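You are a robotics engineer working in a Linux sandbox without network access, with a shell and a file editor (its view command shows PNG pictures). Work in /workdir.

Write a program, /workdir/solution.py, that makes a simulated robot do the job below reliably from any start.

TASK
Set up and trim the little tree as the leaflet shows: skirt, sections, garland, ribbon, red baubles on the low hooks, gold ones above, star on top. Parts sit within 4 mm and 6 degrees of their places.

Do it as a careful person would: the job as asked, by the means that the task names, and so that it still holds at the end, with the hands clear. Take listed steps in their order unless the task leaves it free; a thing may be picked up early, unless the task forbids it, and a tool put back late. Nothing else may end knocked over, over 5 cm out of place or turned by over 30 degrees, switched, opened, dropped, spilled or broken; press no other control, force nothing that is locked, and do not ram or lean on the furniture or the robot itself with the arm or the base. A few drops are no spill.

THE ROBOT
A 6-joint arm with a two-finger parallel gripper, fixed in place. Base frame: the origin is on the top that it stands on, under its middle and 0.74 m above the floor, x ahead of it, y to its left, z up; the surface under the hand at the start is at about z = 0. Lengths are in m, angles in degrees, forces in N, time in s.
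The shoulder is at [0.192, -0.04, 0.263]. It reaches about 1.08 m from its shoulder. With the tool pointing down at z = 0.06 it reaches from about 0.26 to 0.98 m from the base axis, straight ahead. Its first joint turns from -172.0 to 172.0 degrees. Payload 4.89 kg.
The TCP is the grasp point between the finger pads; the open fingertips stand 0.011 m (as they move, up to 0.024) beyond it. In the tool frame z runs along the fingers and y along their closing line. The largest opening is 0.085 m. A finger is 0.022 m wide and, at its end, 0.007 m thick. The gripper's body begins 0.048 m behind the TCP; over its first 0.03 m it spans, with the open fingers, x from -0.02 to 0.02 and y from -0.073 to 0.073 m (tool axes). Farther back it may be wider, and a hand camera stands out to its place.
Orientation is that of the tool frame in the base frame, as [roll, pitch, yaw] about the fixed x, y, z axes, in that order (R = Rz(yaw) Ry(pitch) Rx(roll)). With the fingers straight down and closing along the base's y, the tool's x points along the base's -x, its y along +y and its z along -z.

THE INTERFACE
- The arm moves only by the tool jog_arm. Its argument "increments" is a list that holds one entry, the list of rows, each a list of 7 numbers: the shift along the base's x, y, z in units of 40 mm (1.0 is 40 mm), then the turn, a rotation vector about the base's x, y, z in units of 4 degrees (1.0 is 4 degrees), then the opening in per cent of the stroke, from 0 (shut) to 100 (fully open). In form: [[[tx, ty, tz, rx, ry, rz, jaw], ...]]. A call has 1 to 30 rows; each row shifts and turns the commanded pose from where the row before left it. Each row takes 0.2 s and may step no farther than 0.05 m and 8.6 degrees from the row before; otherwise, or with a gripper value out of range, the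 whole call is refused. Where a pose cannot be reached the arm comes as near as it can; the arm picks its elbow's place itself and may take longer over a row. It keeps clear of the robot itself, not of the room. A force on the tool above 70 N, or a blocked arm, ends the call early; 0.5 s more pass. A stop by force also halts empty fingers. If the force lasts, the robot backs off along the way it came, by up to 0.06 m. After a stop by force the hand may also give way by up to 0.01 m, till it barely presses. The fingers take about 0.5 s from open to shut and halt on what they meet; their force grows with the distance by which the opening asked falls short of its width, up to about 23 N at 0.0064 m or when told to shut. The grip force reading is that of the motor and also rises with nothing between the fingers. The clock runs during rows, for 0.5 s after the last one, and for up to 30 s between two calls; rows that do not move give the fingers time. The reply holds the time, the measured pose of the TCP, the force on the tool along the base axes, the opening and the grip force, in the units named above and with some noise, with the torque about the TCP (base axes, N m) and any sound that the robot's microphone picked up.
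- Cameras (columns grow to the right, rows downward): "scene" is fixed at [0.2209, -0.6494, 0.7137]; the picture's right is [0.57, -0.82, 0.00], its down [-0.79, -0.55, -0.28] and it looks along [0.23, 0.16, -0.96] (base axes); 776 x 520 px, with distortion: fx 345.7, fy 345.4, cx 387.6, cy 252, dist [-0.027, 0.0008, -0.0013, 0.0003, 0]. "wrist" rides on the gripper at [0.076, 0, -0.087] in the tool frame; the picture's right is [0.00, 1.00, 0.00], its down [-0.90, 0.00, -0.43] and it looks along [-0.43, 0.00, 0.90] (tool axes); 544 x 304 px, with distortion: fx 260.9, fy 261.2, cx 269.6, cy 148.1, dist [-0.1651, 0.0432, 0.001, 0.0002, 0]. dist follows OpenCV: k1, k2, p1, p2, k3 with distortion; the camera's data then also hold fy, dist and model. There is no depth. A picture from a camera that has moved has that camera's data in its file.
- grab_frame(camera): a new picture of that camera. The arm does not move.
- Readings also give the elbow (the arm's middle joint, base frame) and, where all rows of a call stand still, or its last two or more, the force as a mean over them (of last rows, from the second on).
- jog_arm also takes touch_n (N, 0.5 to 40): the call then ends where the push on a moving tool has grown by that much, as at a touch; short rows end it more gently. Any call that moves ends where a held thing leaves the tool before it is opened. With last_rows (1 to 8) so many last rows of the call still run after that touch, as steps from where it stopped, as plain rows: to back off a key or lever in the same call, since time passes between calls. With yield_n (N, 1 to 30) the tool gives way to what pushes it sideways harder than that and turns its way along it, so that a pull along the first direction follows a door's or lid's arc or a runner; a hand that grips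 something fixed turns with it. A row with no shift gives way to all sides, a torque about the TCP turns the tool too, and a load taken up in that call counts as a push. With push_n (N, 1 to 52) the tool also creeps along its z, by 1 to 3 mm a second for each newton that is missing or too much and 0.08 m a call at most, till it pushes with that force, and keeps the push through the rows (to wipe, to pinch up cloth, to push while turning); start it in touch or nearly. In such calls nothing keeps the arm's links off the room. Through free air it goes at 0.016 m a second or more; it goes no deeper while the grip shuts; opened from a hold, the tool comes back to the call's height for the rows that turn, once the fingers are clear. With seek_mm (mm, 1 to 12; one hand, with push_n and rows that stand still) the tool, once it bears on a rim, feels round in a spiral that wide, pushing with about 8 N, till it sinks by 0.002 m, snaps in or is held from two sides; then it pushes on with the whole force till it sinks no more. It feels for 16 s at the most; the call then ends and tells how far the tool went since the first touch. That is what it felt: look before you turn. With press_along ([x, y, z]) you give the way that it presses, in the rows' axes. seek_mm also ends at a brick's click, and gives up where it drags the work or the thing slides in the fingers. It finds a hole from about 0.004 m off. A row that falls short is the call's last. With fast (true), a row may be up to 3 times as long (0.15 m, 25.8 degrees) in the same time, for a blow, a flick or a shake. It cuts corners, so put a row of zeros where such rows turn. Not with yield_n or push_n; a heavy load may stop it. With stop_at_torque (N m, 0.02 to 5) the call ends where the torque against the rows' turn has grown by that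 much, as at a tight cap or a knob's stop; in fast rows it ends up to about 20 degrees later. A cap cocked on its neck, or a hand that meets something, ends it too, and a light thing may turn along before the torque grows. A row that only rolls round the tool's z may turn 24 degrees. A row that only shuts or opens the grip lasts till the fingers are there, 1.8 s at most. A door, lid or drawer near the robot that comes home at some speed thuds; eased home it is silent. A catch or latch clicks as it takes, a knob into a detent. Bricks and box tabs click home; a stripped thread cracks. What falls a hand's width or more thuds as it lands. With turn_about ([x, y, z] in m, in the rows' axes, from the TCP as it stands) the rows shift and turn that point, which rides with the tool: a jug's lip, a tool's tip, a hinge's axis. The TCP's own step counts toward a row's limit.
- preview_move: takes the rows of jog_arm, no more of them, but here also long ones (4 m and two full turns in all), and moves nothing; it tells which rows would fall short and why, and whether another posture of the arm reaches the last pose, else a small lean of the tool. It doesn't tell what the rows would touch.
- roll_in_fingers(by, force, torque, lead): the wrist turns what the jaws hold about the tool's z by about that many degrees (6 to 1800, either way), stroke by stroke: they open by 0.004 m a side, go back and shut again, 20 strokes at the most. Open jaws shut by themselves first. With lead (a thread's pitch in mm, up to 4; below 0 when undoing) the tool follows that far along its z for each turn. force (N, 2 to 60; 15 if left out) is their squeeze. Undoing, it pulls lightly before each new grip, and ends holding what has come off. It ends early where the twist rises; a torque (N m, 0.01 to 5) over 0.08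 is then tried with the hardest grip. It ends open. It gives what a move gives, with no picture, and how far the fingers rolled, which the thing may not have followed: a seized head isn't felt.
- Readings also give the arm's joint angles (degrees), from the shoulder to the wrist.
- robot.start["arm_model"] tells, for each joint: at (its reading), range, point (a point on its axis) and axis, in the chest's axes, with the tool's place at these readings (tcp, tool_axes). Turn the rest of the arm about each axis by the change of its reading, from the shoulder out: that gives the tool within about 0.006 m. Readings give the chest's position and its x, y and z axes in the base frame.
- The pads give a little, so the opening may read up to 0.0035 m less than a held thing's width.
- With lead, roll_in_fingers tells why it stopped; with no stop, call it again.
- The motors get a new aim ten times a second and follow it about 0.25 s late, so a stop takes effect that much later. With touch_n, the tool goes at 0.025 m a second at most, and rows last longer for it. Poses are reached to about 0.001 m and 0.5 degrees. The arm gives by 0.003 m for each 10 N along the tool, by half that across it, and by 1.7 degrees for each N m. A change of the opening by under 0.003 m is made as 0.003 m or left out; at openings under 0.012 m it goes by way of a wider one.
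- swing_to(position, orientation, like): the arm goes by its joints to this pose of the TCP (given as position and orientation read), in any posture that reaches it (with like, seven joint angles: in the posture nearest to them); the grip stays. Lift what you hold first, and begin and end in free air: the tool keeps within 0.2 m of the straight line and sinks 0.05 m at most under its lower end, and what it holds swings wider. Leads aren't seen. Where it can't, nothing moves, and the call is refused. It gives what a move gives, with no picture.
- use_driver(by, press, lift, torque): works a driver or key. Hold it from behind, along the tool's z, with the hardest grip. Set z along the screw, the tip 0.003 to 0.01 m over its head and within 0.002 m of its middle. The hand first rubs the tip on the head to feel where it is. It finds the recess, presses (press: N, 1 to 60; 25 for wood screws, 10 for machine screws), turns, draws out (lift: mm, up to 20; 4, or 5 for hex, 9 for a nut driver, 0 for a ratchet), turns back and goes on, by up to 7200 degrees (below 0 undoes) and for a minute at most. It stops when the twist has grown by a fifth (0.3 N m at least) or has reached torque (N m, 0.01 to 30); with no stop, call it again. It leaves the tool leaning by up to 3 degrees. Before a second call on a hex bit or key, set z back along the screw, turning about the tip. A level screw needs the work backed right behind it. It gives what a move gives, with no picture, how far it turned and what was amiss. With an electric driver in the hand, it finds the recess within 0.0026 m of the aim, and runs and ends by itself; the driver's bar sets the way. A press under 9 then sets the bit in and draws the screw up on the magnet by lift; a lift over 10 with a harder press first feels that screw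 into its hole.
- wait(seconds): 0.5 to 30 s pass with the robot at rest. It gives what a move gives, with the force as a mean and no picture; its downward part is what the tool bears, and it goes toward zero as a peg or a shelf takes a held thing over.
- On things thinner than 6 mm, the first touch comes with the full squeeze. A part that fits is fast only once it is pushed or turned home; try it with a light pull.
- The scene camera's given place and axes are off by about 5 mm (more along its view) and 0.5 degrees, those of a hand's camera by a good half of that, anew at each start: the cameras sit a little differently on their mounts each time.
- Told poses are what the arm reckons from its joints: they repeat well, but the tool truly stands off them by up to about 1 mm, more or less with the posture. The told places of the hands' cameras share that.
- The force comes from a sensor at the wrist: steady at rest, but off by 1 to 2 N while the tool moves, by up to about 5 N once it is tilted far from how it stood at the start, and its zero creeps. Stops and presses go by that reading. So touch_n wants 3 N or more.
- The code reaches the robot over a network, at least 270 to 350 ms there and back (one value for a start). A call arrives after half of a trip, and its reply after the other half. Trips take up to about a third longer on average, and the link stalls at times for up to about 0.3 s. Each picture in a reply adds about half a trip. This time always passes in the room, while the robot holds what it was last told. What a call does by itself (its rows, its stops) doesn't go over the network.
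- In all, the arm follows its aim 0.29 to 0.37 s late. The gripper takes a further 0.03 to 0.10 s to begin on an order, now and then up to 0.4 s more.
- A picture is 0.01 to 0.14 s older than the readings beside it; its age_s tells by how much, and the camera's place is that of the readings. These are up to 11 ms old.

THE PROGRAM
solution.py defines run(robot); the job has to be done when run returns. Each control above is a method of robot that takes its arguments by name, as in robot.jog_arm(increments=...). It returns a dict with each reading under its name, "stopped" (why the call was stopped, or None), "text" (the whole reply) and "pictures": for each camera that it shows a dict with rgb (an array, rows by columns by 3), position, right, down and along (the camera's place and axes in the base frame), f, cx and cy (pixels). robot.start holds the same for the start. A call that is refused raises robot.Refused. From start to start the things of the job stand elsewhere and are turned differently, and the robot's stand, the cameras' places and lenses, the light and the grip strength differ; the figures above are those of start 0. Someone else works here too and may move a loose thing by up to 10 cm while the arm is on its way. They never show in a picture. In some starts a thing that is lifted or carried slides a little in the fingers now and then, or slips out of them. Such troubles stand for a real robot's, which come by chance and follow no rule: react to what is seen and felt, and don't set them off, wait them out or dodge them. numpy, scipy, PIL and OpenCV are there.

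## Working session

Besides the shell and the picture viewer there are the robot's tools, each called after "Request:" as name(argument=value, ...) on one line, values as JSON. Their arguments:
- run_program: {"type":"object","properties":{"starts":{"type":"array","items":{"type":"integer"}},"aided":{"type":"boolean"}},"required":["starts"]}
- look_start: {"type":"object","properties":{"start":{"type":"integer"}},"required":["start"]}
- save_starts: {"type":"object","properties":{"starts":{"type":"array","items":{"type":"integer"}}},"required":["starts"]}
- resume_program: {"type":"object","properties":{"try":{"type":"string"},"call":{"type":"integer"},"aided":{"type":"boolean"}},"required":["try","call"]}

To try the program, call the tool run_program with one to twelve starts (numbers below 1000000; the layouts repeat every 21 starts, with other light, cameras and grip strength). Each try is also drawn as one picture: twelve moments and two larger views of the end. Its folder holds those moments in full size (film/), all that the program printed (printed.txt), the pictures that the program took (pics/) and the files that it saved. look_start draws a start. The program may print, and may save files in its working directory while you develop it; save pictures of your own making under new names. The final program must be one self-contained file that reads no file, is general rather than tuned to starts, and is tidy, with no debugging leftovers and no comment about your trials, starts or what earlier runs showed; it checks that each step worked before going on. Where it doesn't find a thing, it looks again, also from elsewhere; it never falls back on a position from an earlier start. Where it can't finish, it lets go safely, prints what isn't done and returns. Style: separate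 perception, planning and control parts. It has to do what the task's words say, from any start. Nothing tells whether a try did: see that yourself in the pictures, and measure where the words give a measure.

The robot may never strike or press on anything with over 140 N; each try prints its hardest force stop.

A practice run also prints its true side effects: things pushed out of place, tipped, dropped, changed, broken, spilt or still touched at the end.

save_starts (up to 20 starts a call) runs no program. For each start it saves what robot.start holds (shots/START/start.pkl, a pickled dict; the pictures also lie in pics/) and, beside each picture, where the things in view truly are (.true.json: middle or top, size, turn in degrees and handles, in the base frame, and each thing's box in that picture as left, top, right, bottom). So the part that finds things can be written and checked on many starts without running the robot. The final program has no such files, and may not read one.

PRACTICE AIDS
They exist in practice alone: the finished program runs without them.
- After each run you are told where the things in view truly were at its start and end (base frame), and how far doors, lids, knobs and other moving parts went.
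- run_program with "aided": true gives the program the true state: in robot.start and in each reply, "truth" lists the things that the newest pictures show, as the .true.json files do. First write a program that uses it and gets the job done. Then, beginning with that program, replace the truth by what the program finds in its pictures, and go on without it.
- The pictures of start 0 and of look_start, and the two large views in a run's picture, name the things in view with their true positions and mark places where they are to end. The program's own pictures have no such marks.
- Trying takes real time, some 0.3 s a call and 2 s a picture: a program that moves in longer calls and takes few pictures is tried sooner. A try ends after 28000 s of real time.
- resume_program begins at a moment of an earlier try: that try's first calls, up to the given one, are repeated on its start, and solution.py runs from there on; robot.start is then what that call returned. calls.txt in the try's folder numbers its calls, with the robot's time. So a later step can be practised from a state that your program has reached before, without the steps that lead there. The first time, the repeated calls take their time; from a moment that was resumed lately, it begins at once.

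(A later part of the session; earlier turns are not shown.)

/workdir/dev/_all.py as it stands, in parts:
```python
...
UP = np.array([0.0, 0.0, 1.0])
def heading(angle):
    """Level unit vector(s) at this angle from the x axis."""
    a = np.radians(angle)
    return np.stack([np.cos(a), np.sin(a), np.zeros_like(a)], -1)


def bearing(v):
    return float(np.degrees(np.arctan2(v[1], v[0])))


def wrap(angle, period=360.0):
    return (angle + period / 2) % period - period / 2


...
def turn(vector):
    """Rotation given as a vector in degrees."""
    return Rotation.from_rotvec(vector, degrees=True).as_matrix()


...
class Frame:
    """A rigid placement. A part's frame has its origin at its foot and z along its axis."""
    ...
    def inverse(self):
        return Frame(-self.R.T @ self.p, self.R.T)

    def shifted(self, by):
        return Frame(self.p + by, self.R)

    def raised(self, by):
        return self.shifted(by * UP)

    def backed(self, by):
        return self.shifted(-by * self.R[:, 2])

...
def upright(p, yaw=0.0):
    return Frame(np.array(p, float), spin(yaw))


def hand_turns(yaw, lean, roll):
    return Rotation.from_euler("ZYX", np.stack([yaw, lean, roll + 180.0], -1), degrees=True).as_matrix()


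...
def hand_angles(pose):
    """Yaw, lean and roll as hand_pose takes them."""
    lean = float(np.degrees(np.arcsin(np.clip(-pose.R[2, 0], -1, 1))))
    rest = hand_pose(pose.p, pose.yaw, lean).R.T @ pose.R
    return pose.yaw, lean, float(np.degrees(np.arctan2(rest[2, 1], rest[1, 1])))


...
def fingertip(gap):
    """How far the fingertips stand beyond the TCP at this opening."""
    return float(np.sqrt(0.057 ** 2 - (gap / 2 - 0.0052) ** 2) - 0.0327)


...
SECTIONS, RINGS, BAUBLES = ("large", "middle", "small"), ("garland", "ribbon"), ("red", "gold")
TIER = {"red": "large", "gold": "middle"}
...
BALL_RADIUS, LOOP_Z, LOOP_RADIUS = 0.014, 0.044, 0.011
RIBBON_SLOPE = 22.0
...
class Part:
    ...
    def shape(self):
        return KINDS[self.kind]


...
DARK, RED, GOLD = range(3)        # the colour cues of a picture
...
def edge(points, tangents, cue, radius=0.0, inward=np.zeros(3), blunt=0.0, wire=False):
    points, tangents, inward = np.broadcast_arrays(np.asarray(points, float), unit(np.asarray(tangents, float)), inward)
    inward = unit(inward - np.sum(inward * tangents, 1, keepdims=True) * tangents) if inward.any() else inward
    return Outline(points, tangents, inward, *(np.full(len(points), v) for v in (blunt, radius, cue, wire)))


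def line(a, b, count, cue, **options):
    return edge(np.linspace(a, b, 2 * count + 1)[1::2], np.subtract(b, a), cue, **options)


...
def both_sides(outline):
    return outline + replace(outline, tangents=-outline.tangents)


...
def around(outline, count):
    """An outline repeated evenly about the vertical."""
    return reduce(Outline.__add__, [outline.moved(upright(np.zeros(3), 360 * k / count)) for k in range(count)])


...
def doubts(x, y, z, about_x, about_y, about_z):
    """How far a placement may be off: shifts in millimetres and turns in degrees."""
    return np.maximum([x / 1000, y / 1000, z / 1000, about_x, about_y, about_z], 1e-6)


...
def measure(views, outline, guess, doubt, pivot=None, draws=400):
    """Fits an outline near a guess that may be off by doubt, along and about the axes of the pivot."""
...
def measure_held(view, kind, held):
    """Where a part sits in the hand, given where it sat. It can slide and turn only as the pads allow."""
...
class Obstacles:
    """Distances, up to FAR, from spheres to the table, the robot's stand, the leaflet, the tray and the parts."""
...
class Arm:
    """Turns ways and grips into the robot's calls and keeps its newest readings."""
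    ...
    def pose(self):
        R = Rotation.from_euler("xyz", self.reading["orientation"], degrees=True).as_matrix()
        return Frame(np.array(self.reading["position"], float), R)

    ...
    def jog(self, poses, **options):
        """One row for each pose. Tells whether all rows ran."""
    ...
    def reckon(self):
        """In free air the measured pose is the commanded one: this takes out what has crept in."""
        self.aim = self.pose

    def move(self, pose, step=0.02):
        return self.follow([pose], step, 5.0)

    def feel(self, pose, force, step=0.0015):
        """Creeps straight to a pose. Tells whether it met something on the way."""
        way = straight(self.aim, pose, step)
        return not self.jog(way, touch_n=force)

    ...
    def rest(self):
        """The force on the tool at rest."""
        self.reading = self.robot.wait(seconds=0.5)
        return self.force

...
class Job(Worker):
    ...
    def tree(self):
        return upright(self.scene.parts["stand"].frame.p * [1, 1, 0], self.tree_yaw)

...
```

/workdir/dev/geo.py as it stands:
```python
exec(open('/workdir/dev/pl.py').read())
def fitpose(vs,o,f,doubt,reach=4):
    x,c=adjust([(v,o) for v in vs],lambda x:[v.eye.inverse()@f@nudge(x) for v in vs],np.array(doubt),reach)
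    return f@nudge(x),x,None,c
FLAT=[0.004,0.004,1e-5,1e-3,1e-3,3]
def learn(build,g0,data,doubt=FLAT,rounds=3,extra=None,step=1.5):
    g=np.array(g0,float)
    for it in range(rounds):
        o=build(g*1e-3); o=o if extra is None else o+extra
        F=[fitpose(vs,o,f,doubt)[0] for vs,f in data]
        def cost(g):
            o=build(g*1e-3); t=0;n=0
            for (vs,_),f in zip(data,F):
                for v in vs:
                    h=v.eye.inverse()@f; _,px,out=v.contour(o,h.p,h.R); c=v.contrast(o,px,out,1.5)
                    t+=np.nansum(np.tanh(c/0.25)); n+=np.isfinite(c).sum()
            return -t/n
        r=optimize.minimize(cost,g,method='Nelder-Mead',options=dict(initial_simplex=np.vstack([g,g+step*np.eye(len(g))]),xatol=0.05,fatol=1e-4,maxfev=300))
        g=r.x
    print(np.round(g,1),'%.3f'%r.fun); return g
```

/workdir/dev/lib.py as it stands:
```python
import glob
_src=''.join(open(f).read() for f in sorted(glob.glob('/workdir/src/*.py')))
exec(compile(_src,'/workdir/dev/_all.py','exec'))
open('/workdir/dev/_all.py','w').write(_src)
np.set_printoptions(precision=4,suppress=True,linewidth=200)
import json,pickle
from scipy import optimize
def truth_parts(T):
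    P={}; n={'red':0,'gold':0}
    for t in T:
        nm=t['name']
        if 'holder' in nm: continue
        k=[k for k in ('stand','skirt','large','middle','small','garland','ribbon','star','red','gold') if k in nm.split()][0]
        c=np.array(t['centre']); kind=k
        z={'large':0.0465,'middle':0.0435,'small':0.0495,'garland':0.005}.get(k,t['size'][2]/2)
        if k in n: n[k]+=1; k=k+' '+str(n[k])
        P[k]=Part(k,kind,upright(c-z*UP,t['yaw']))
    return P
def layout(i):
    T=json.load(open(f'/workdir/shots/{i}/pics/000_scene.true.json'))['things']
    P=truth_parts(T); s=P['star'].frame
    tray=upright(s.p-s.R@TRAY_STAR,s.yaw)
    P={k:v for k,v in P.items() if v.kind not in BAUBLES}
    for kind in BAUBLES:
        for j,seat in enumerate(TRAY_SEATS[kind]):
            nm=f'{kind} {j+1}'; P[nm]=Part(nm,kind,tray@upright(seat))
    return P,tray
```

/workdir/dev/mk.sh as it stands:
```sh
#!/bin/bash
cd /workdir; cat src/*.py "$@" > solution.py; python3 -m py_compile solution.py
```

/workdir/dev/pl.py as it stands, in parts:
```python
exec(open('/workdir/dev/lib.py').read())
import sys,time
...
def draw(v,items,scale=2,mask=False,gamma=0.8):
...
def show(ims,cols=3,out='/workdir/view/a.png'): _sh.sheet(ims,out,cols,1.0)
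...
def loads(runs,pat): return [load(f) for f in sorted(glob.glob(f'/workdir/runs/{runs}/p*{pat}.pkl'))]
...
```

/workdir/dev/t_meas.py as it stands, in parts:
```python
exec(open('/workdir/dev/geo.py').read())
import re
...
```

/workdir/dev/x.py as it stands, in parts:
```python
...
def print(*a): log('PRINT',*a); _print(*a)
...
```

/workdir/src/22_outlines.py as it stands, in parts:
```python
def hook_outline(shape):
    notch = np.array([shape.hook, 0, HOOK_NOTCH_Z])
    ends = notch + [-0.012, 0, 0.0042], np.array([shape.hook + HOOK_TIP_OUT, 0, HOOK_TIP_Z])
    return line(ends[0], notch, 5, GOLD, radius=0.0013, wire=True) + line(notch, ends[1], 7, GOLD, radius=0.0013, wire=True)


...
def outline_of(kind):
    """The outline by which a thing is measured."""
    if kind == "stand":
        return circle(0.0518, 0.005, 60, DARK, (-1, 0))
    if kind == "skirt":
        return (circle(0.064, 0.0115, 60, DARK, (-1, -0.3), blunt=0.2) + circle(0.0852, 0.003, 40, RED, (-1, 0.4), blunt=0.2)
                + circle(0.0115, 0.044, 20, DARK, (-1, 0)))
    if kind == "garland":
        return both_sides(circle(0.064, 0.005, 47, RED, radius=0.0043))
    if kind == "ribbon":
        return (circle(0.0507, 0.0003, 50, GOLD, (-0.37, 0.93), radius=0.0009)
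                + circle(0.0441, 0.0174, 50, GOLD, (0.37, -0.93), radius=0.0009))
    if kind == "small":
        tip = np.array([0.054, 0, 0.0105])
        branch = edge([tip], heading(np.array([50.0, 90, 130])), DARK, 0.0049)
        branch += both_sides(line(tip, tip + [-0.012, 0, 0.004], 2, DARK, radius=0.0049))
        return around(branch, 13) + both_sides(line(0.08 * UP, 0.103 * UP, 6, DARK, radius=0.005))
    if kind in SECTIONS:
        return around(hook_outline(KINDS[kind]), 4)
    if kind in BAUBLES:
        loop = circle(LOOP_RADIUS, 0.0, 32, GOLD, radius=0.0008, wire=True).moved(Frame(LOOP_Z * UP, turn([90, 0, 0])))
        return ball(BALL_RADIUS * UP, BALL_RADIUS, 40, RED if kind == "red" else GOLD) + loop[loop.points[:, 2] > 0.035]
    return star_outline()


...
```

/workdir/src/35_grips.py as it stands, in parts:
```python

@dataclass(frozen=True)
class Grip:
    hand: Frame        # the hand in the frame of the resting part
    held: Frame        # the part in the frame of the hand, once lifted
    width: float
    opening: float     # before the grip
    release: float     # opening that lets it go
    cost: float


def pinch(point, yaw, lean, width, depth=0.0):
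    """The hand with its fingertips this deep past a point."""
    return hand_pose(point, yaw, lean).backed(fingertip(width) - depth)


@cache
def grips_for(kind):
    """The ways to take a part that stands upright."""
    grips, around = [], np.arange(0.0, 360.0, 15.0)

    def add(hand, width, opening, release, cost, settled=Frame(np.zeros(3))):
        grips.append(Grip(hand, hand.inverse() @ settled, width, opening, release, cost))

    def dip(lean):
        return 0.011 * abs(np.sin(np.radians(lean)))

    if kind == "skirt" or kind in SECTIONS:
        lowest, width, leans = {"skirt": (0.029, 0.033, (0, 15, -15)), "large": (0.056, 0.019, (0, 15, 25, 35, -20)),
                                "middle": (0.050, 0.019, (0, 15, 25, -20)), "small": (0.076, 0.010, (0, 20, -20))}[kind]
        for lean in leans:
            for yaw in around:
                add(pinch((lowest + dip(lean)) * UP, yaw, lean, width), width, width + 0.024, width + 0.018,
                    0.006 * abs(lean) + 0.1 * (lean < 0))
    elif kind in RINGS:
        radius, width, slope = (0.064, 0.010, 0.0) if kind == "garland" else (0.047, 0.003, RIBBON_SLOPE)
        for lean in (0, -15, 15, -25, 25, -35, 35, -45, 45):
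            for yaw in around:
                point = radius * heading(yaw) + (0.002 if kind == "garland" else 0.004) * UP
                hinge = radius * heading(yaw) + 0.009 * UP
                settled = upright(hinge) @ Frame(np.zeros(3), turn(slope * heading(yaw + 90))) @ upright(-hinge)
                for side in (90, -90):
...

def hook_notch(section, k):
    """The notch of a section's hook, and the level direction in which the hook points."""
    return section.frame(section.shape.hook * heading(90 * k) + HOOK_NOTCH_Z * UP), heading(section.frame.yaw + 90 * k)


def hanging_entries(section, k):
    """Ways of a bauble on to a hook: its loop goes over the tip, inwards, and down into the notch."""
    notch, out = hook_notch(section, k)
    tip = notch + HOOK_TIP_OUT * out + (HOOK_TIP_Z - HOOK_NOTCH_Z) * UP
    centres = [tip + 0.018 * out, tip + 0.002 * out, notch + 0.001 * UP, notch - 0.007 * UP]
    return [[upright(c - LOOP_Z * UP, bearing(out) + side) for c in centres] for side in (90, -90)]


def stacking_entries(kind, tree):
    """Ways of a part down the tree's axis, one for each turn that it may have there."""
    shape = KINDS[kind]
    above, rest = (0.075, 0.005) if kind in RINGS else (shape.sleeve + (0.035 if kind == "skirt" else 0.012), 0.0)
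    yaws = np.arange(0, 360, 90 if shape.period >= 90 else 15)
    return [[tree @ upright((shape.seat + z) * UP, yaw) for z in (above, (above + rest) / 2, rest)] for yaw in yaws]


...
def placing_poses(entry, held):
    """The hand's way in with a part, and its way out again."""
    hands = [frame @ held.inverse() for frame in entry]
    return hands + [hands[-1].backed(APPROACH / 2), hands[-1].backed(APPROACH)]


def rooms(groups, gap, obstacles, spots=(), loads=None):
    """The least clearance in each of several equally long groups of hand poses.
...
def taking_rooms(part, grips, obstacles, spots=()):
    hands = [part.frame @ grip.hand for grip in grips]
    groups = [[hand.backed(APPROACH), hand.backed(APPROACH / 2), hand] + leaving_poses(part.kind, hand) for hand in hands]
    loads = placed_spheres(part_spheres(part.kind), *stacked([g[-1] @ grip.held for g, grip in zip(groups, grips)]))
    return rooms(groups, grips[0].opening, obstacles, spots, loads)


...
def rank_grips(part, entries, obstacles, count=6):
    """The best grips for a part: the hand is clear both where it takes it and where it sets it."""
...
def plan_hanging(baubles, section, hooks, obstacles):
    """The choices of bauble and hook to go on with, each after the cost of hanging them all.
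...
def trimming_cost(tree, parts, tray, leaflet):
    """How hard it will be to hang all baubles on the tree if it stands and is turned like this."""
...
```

```bash
cd /workdir && python3 - <<'EOF'
s=open('src/22_outlines.py').read()
old=s[s.index('        tip = np.array([0.054'):s.index('    if kind in SECTIONS:\n        return around(hook')]
new='''        tip = np.array([0.0537, 0, 0.0095])
        return around(edge([tip], heading(np.array([55.0, 90, 125])), DARK, 0.0061)
                      + both_sides(line(tip, tip - [0.002, 0, 0], 2, DARK, radius=0.0044)), 13)
'''
s=s.replace(old,new); open('src/22_outlines.py','w').write(s)
EOF
cat > dev/t.py <<'EOF'
exec(open('/workdir/dev/geo.py').read())
ims=[]
for run in sys.argv[1:]:
    for v in loads(run,'_build_hang'):
        if not v.carried: continue
        kind=v.carried.split()[0]; sec=v.parts[TIER[kind]]; b=v.hand@v.held
        k=int(round(wrap(bearing(b.p-sec.frame.p)-sec.frame.yaw)/90))%4
        g=sec.frame@upright(np.zeros(3),90*k); piv=g@upright([sec.shape.hook,0,0.004]); o=hook_outline(sec.shape)
        h=measure([v],o,g,doubts(0.7,3,1,0,0,1.5),piv); fb=measure_held(v,kind,v.held); B=v.hand@fb.frame
        top=(h.frame.inverse())(B([0,0,0.055])); top0=(h.frame.inverse())(b([0,0,0.055]))
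        im=draw(v,[(o,h.frame),(outline_of(kind),B)],2.4)[330:730,530:790].copy()
        cv2.putText(im,'%.2f/%d %.2f y%.1f (%.1f)'%(h.share,h.sought,fb.share,1000*top[1],1000*top0[1]),(2,14),0,0.5,(255,0,255),1); ims.append(im)
show(ims,8)
EOF
python3 dev/t.py 014_start1 015_start2 015_start13
```

```text
(no output)
```

View /workdir/view/a.png

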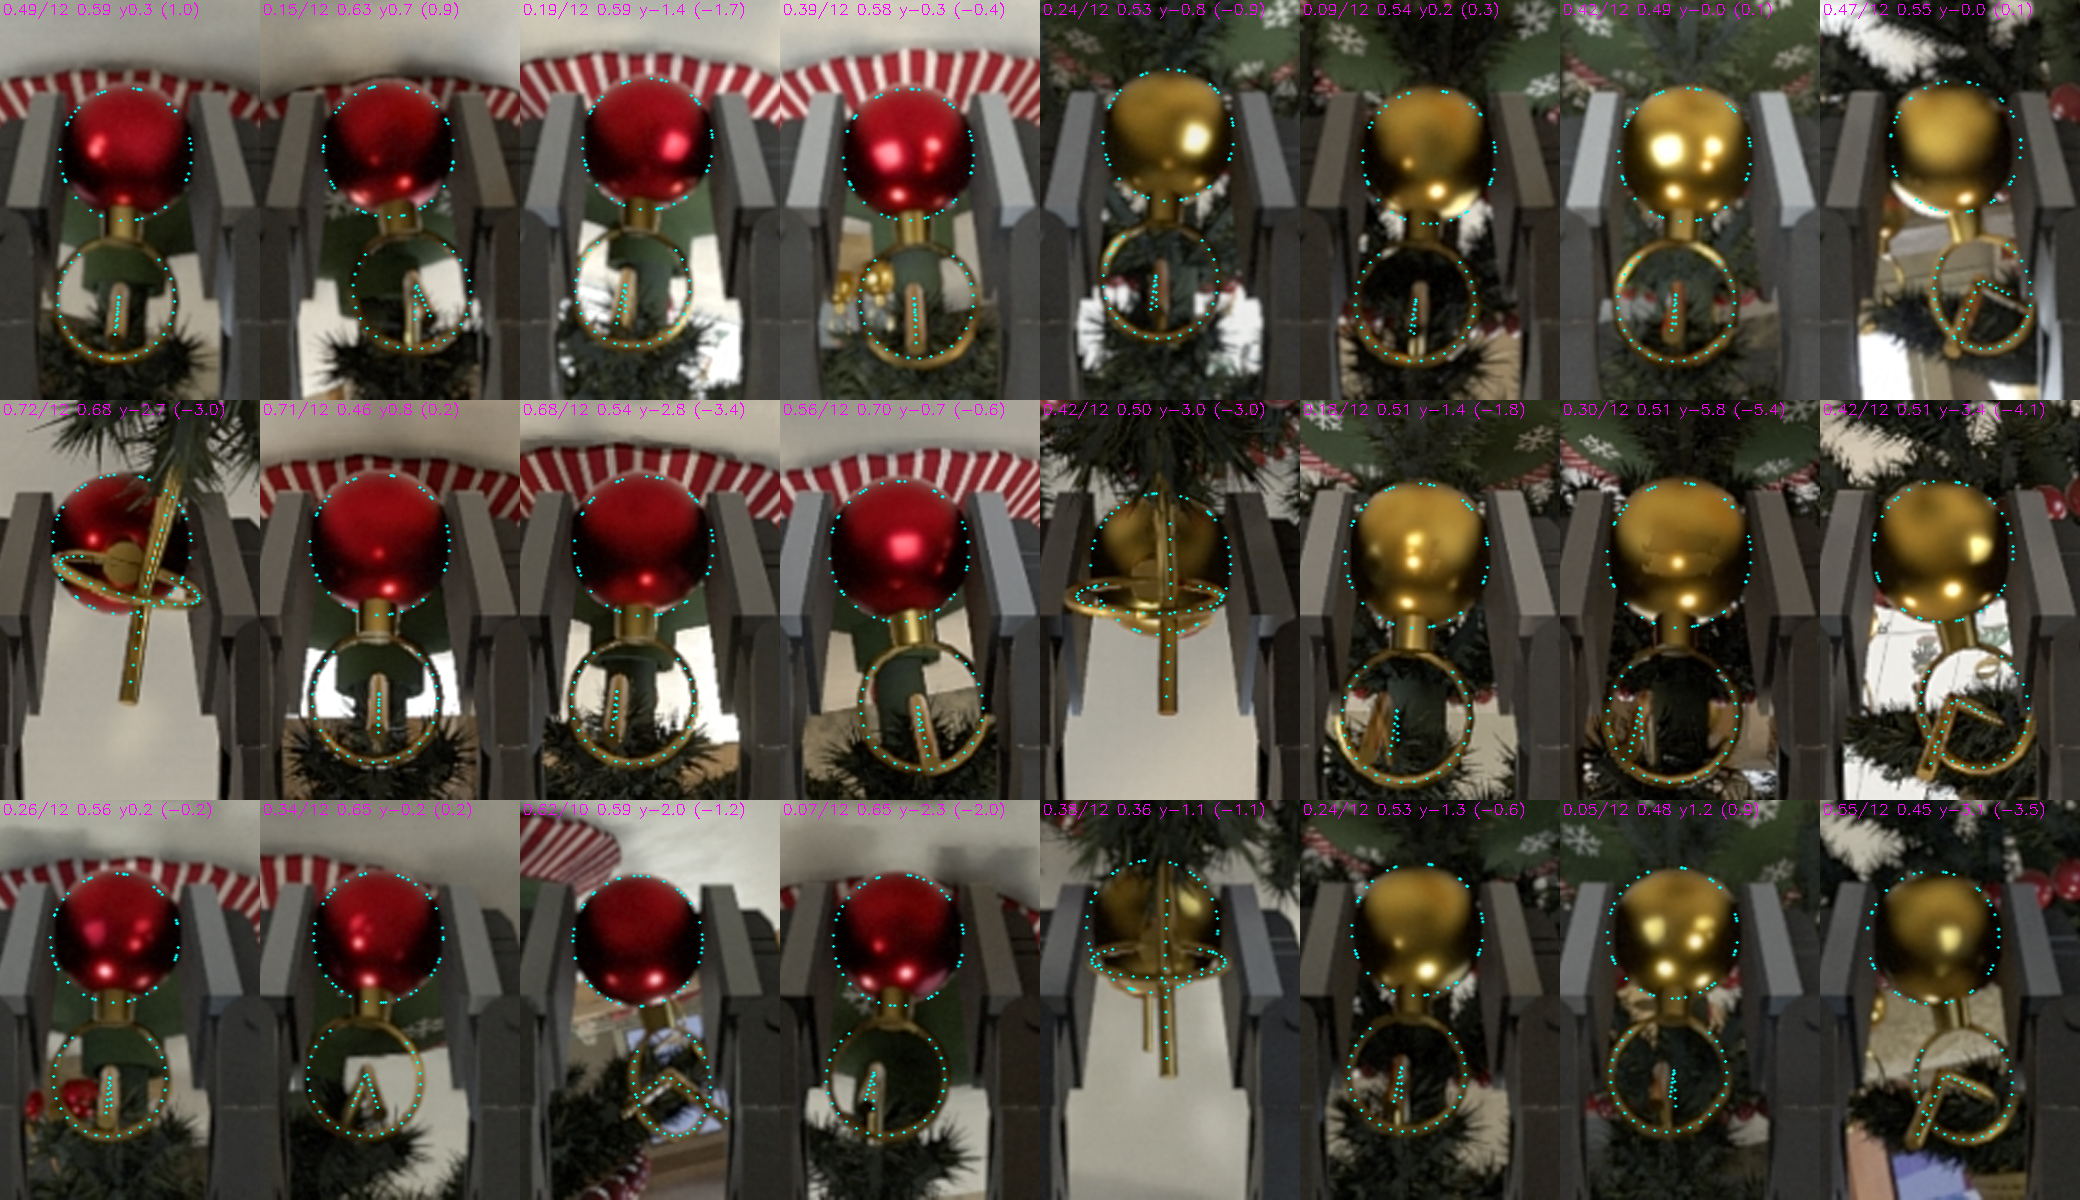

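```bash
cd /workdir && python3 - <<'EOF'
s=open('src/35_grips.py').read()
old=s[:s.index('def hook_notch')]
new='''

@dataclass(frozen=True)
class Grip:
    hand: Frame        # in the frame of the part
    width: float
    opening: float     # before the grip
    release: float     # opening that lets it go
    cost: float
    sink: float = 0.0  # how far the loosened fingers have to slide down before they can open

    @property
    def held(self):
        return self.hand.inverse()


def pinch(point, yaw, lean, width, depth=0.0, roll=0.0):
    """The hand with its fingertips this deep past a point."""
    hand = Frame(np.array(point, float), turn(roll * heading(yaw)) @ hand_turns(yaw, lean, 0.0))
    return hand.backed(fingertip(width) - depth)


def dip(lean):
    """How far the corner of a leaning fingertip lies below its middle."""
    return 0.011 * abs(np.sin(np.radians(lean)))


def trunk_grips(kind):
    lowest, width, leans = {"skirt": (0.029, 0.033, (0, 15, -15)), "large": (0.056, 0.019, (0, 15, 25, 35, -20)),
                            "middle": (0.050, 0.019, (0, 15, 25, -20)), "small": (0.076, 0.010, (0, 20, -20))}[kind]
    for lean, yaw in product(leans, np.arange(0.0, 360, 15)):
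        yield Grip(pinch((lowest + dip(lean)) * UP, yaw, lean, width), width, width + 0.024, width + 0.018,
                   0.006 * abs(lean) + 0.1 * (lean < 0))


def ring_grips(kind):
    """By the wall, with the pads flat on it."""
    for lean, yaw, side in product((0, -15, 15, -25, 25, -35, 35, -45, 45), np.arange(0.0, 360, 15), (1, -1)):
        if kind == "garland":
            point = 0.064 * heading(yaw) + (0.002 + dip(lean)) * UP
            yield Grip(pinch(point, yaw + 90 * side, lean, 0.011), 0.011, 0.03, 0.021, 0.03 * abs(lean))
        else:
            up_wall = UP * np.cos(np.radians(RIBBON_SLOPE)) - heading(yaw) * np.sin(np.radians(RIBBON_SLOPE))
            point = 0.0508 * heading(yaw) + (0.008 + dip(lean)) * up_wall
            yield Grip(pinch(point, yaw + 90 * side, lean, 0.004, roll=-side * RIBBON_SLOPE), 0.004, 0.015, 0.013, 0.006 * abs(lean))


def bauble_grips(kind):
    """By the ball, near the lower corner of the pads, with the loop between or beside the fingers."""
    for lean, askew, side in product((26, 33, 41, 49, -26, -33, -41, -49, -57, -65), (0, -15, 15, -30, 30, -45, 45), (90, -90)):
        hand = pinch(BALL_RADIUS * UP, side + askew, lean, 0.028, 0.004)
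        yield Grip(hand.shifted(-0.004 * np.sign(lean) * hand.R[:, 0]), 0.028, 0.0345, 0.037,
                   0.01 * abs(askew) + 0.3 * (lean < 0) + 0.004 * abs(abs(lean) - 35))


def star_grips(kind):
    """By the sleeve: with a finger on each face of the star, or else from the front, under its points."""
    for lean, askew, side in product((15, 30, 45, 55, 65, -15, -30, -45, -55, -65), (0, -12, 12, -20, 20), (0, 180)):
        if abs(askew) < 15 or abs(lean) > 50:
            yield Grip(pinch((0.006 + dip(lean)) * UP, side + askew, lean, 0.018), 0.018, 0.03, 0.026,
                       0.004 * abs(lean - 20) + 0.03 * abs(askew))
    for side in (90, -90):
        yield Grip(pinch(0.0125 * UP, side, -68, 0.018, 0.003), 0.018, 0.026, 0.028, 3.0, 0.007)


@cache
def grips_for(kind):
    maker = ring_grips if kind in RINGS else bauble_grips if kind in BAUBLES else star_grips if kind == "star" else trunk_grips
    return list(maker(kind))


'''
s=s.replace(old,new)
open('src/35_grips.py','w').write(s)
EOF
cat > dev/t_plan.py <<'EOF'
exec(open('/workdir/dev/lib.py').read())
import time,sys
for i in map(int,sys.argv[1:]):
    t=time.time(); P,tray=layout(i); leaf=upright([0.11,-0.76,0])
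    C={y:trimming_cost(upright(P['stand'].frame.p*[1,1,0],y),P.values(),tray,leaf) for y in np.arange(0,90,10.)}
    yaw=min(C,key=C.get); tree=upright(P['stand'].frame.p*[1,1,0],yaw)
    out=[f'{i} yaw {yaw} {np.round(list(C.values())).astype(int)}']
    free={'red':[0,1,2,3],'gold':[0,1,2,3]}
    for nm in ['skirt','large','garland','middle','ribbon','small']+['red']*4+['gold']*4+['star']:
        if nm in BAUBLES:
            B=[p for p in P.values() if p.kind==nm and not p.fitted]
            _,p,k=plan_hanging(B,P[TIER[nm]],free[nm],Obstacles([q for q in P.values() if q not in B],tray,leaf))[0]
            free[nm].remove(k); E=hanging_entries(P[TIER[nm]],k); tag=f'{p.name[0]}{p.name[-1]}'
        else: p=P[nm]; E=stacking_entries(p.kind,tree); tag=nm[:3]
        ob=Obstacles([q for q in P.values() if q is not p],tray,leaf)
        r=rank_grips(p,E,ob)
        if r:
            g=r[0]; h=p.frame@g.hand; a=taking_rooms(p,[g],ob)[0,0]; b=rooms([placing_poses(e,g.held) for e in E],g.release,ob).max()
            ang=hand_angles(g.hand if p.kind in BAUBLES+('star',) else h)
            if p.kind in ('star','ribbon') or min(a,b)<0.0025: out.append(f'{tag} {ang[0]:.0f}/{ang[1]:.0f}/{ang[2]:.0f} {a*1000:.0f},{b*1000:.0f}')
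        else: out.append(tag+' NONE')
        p.frame=E[0][-1] if p.kind in BAUBLES else tree@upright(p.shape.seat*UP); p.fitted=True
    print('|'.join(out).replace('/-0 ',' ').replace('/0 ',' '),flush=True)
EOF
(python3 dev/t_plan.py 0 13 14 19  > /tmp/a.txt &  python3 dev/t_plan.py 1 2 7 9 >/tmp/b.txt; wait; cat /tmp/a.txt /tmp/b.txt)
```

```text
0 yaw 40.0 [21 21 20 21 19 19 20 21 21]|gar 9/-0 2,3|rib -112/32/-26 4,3|sta 180/15 7,9
13 yaw 40.0 [67 27 24 24 23 26 68 67 67]|gar 6/-0 2,3|rib -130/-32/-26 4,3|r1 135/-49 3,0|sta -20/55 7,9
14 yaw 10.0 [27 26 28 75 33 32 71 69 27]|gar 11/-0 2,3|rib -123/-32/-26 4,3|r3 -75/-26 4,2|sta 180/15 7,9
19 yaw 80.0 [25 26 26 70 26 27 70 70 24]|gar -58/-0 2,3|rib -86/-32/-26 4,3|r1 90/33 -1,11|r2 105/26 4,2|g1 105/26 2,3|sta -12/-65 -2,9
1 yaw 80.0 [20 20 21 22 21 20 20 20 20]|gar 16/-0 2,3|rib -113/-32/-26 4,3|sta 0/-30 7,9
2 yaw 80.0 [22 24 25 25 24 27 28 26 22]|gar 15/-0 2,3|rib -139/-32/-26 4,3|g1 90/-26 1,9|sta -12/-65 3,9
7 yaw 80.0 [21 21 21 21 21 21 21 21 21]|gar 4/-0 2,3|rib -109/-32/-26 4,3|sta 90/-68 2,9
9 yaw 10.0 [23 22 24 25 24 24 24 25 24]|gar 16/-0 2,3|rib 138/-32/26 4,3|g1 -60/41 2,5|sta 90/-68 2,3
```

```bash
cd /workdir && cat > dev/e7.py <<'EOF'
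def run(robot):
    arm=Arm(robot); arm.opening=0
    def say(tag):
        r=robot.grab_frame(camera='scene')
        print(tag,arm.reading['position'],arm.reading['wrist_force'],arm.reading['stopped'],[(t['centre'],t.get('tilt')) for t in r['truth'] if 'stand' in t['name'] or 'large' in t['name']])
    def seek():
        arm.jog([arm.aim]*3,push_n=10,seek_mm=5,press_along=[0,0,-1]); arm.reckon(); say('seek'); print(arm.reading['t'],[l for l in arm.reading['text'].split('\n')[9:] if 'chest' not in l])
    arm.rest(); say('start'); p=arm.pose
    seek()
    arm.move(p.raised(0.008),0.005); arm.move(p.raised(0.008).shifted([0.003,0.002,0]),0.005); arm.feel(arm.aim.raised(-0.035),6); say('offset')
    seek()
EOF
dev/mk.sh dev/e7.py
```

```text
(no output)
```

Request:
resume_program(try="015_start14", call=69, aided=true)

```text
start 14: the program ran to its end; ended at 179 s after 10 calls; force stops 0; side effects: mini low is still touched; picture: runs/017_start14/film.png
truly, at the start (base frame, m): little tree stand middle [0.287, -0.516, 0.047], turned 98.0 degrees; large tree section middle [0.341, -0.907, 0.047], turned 96.0 degrees; small tree section middle [0.46, -0.06, 0.05], turned 82.0 degrees; wired bead garland middle [0.223, -0.665, 0.005], turned 86.0 degrees; middle tree section middle [0.425, -0.285, 0.044], turned 90.0 degrees; wired ribbon hoop middle [0.253, -0.069, 0.009], turned 72.0 degrees; star topper middle [0.244, -0.211, 0.049], turned 88.0 degrees; little tree skirt middle [0.453, -0.66, 0.022], turned 91.0 degrees; bauble holder middle [0.241, -0.307, 0.014], turned 88.0 degrees
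truly, at the end (base frame, m): little tree stand middle [0.287, -0.521, 0.047], turned 106.0 degrees; large tree section middle [0.289, -0.515, 0.13], turned 100.0 degrees; small tree section middle [0.46, -0.06, 0.05], turned 82.0 degrees; wired bead garland middle [0.223, -0.665, 0.005], turned 86.0 degrees; middle tree section middle [0.425, -0.285, 0.044], turned 90.0 degrees; wired ribbon hoop middle [0.253, -0.069, 0.009], turned 72.0 degrees; star topper middle [0.244, -0.211, 0.049], turned 88.0 degrees; little tree skirt middle [0.288, -0.521, 0.023], turned 95.0 degrees; bauble holder middle [0.241, -0.307, 0.014], turned 88.0 degrees; tree leaflet middle [0.015, -0.78, 0.133], turned 88.0 degrees
start [0.2885, -0.5091, 0.1739] [-1.9, 1.8, -0.7] None [([0.287, -0.517, 0.138], 0)]
seek [0.2905, -0.5119, 0.1527] [-4.4, -0.3, 6.2] None [([0.289, -0.52, 0.117], 3)]
164.2 ['elbow: [0.0979, -0.1379, 0.6629]', "joints allow a turn about the tool's z of: [150.0, -190.0]", 'the tool went since the first touch: [0.0023, -0.0029, -0.0001]']
offset [0.2929, -0.5058, 0.1762] [-0.8, -0.3, 0.1] stopped in row 5: the force on the tool changed by as much as was asked; the commanded pose now lies on the row's line, as far along as the tool got [([0.292, -0.515, 0.14], 4)]
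seek [0.29, -0.505, 0.1648] [-1.3, -1.5, 0.1] stopped in row 3: it sank and bears again, or is held from two sides; the commanded pose is now the measured one [([0.289, -0.515, 0.13], 8)]
178.2 ['elbow: [0.095, -0.1231, 0.668]', "joints allow a turn about the tool's z of: [150.0, -190.0]", 'the tool went since the first touch: [-0.0029, 0.0008, -0.011]', 'stopped in row 3: it sank and bears again, or is held from two sides; the commanded pose is now the measured one']
```

```bash
cd /workdir && cat > dev/e7.py <<'EOF'
def run(robot):
    arm=Arm(robot); arm.opening=0
    def truth():
        r=robot.grab_frame(camera='scene'); T={k:t for t in r['truth'] for k in ('stand','large','skirt') if k in t['name']}
        return T
    def say(tag):
        T=truth(); print(tag,'%.1f'%(1000*(arm.pose.p[2]-0.1523)),arm.reading['wrist_force'],[(np.round(1000*np.array(T[k]['centre'][:2])).astype(int).tolist(),T[k]['tilt']) for k in ('skirt','large')])
    p=arm.pose; top=p.raised(0.008)
    for off in ([0,0],[0.002,0],[0,-0.002],[-0.003,0],[0,0.004]):
        arm.reckon(); arm.feel(arm.pose.raised(top.p[2]-arm.pose.p[2]),20,0.004); arm.reckon(); T=truth()
        d=np.array(T['skirt']['centre'])-T['large']['centre']; d[2]=0
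        arm.move(arm.pose.shifted(d+[*off,0]),0.005); goal=arm.aim.raised(-0.036); say(f'-- {off}')
        for f in (6,12):
            arm.feel(goal,f); say(f)
            if arm.pose.p[2]<0.156: break
EOF
dev/mk.sh dev/e7.py
```

```text
(no output)
```

Request:
resume_program(try="015_start14", call=69, aided=true)

```text
start 14: the program ran to its end; ended at 202 s after 36 calls; force stops 0; side effects: mini low is still touched; picture: runs/018_start14/film.png
truly, at the start (base frame, m): little tree stand middle [0.287, -0.516, 0.047], turned 98.0 degrees; large tree section middle [0.341, -0.907, 0.047], turned 96.0 degrees; small tree section middle [0.46, -0.06, 0.05], turned 82.0 degrees; wired bead garland middle [0.223, -0.665, 0.005], turned 86.0 degrees; middle tree section middle [0.425, -0.285, 0.044], turned 90.0 degrees; wired ribbon hoop middle [0.253, -0.069, 0.009], turned 72.0 degrees; star topper middle [0.244, -0.211, 0.049], turned 88.0 degrees; little tree skirt middle [0.453, -0.66, 0.022], turned 91.0 degrees; bauble holder middle [0.241, -0.307, 0.014], turned 88.0 degrees
truly, at the end (base frame, m): little tree stand middle [0.286, -0.516, 0.047], turned 98.0 degrees; large tree section middle [0.287, -0.511, 0.141], turned 100.0 degrees; small tree section middle [0.46, -0.06, 0.05], turned 82.0 degrees; wired bead garland middle [0.223, -0.665, 0.005], turned 86.0 degrees; middle tree section middle [0.425, -0.285, 0.044], turned 90.0 degrees; wired ribbon hoop middle [0.253, -0.069, 0.009], turned 72.0 degrees; star topper middle [0.244, -0.211, 0.049], turned 88.0 degrees; little tree skirt middle [0.287, -0.515, 0.023], turned 87.0 degrees; bauble holder middle [0.241, -0.307, 0.014], turned 88.0 degrees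; tree leaflet middle [0.015, -0.78, 0.133], turned 88.0 degrees
-- [0, 0] 29.3 [-0.9, -0.1, -2.0] [([287, -515], 0), ([286, -516], 0)]
6 0.3 [-0.6, -0.8, 0.5] [([287, -515], 0), ([286, -516], 0)]
-- [0.002, 0] 29.4 [-1.3, -0.3, -1.8] [([287, -515], 0), ([288, -515], 0)]
6 20.7 [-1.2, 0.3, -2.1] [([287, -515], 0), ([288, -515], 1)]
12 0.5 [-2.3, -0.6, 0.4] [([287, -515], 0), ([287, -516], 0)]
-- [0, -0.002] 29.1 [-0.7, -0.1, -2.5] [([287, -515], 0), ([287, -516], 0)]
6 0.4 [-1.1, 0.5, -1.2] [([287, -515], 0), ([287, -516], 0)]
-- [-0.003, 0] 29.2 [-0.5, -0.5, -2.3] [([287, -515], 0), ([284, -515], 0)]
6 21.2 [-0.9, -0.6, -1.7] [([287, -515], 0), ([286, -515], 1)]
12 1.2 [3.1, 0.0, -2.4] [([287, -515], 0), ([285, -516], 1)]
-- [0, 0.004] 29.0 [-1.7, 0.7, -1.6] [([287, -515], 0), ([287, -511], 1)]
6 24.8 [-1.1, 0.7, -0.3] [([287, -515], 0), ([287, -511], 1)]
12 24.8 [-0.3, 0.1, 0.1] [([287, -515], 0), ([287, -511], 0)]
```

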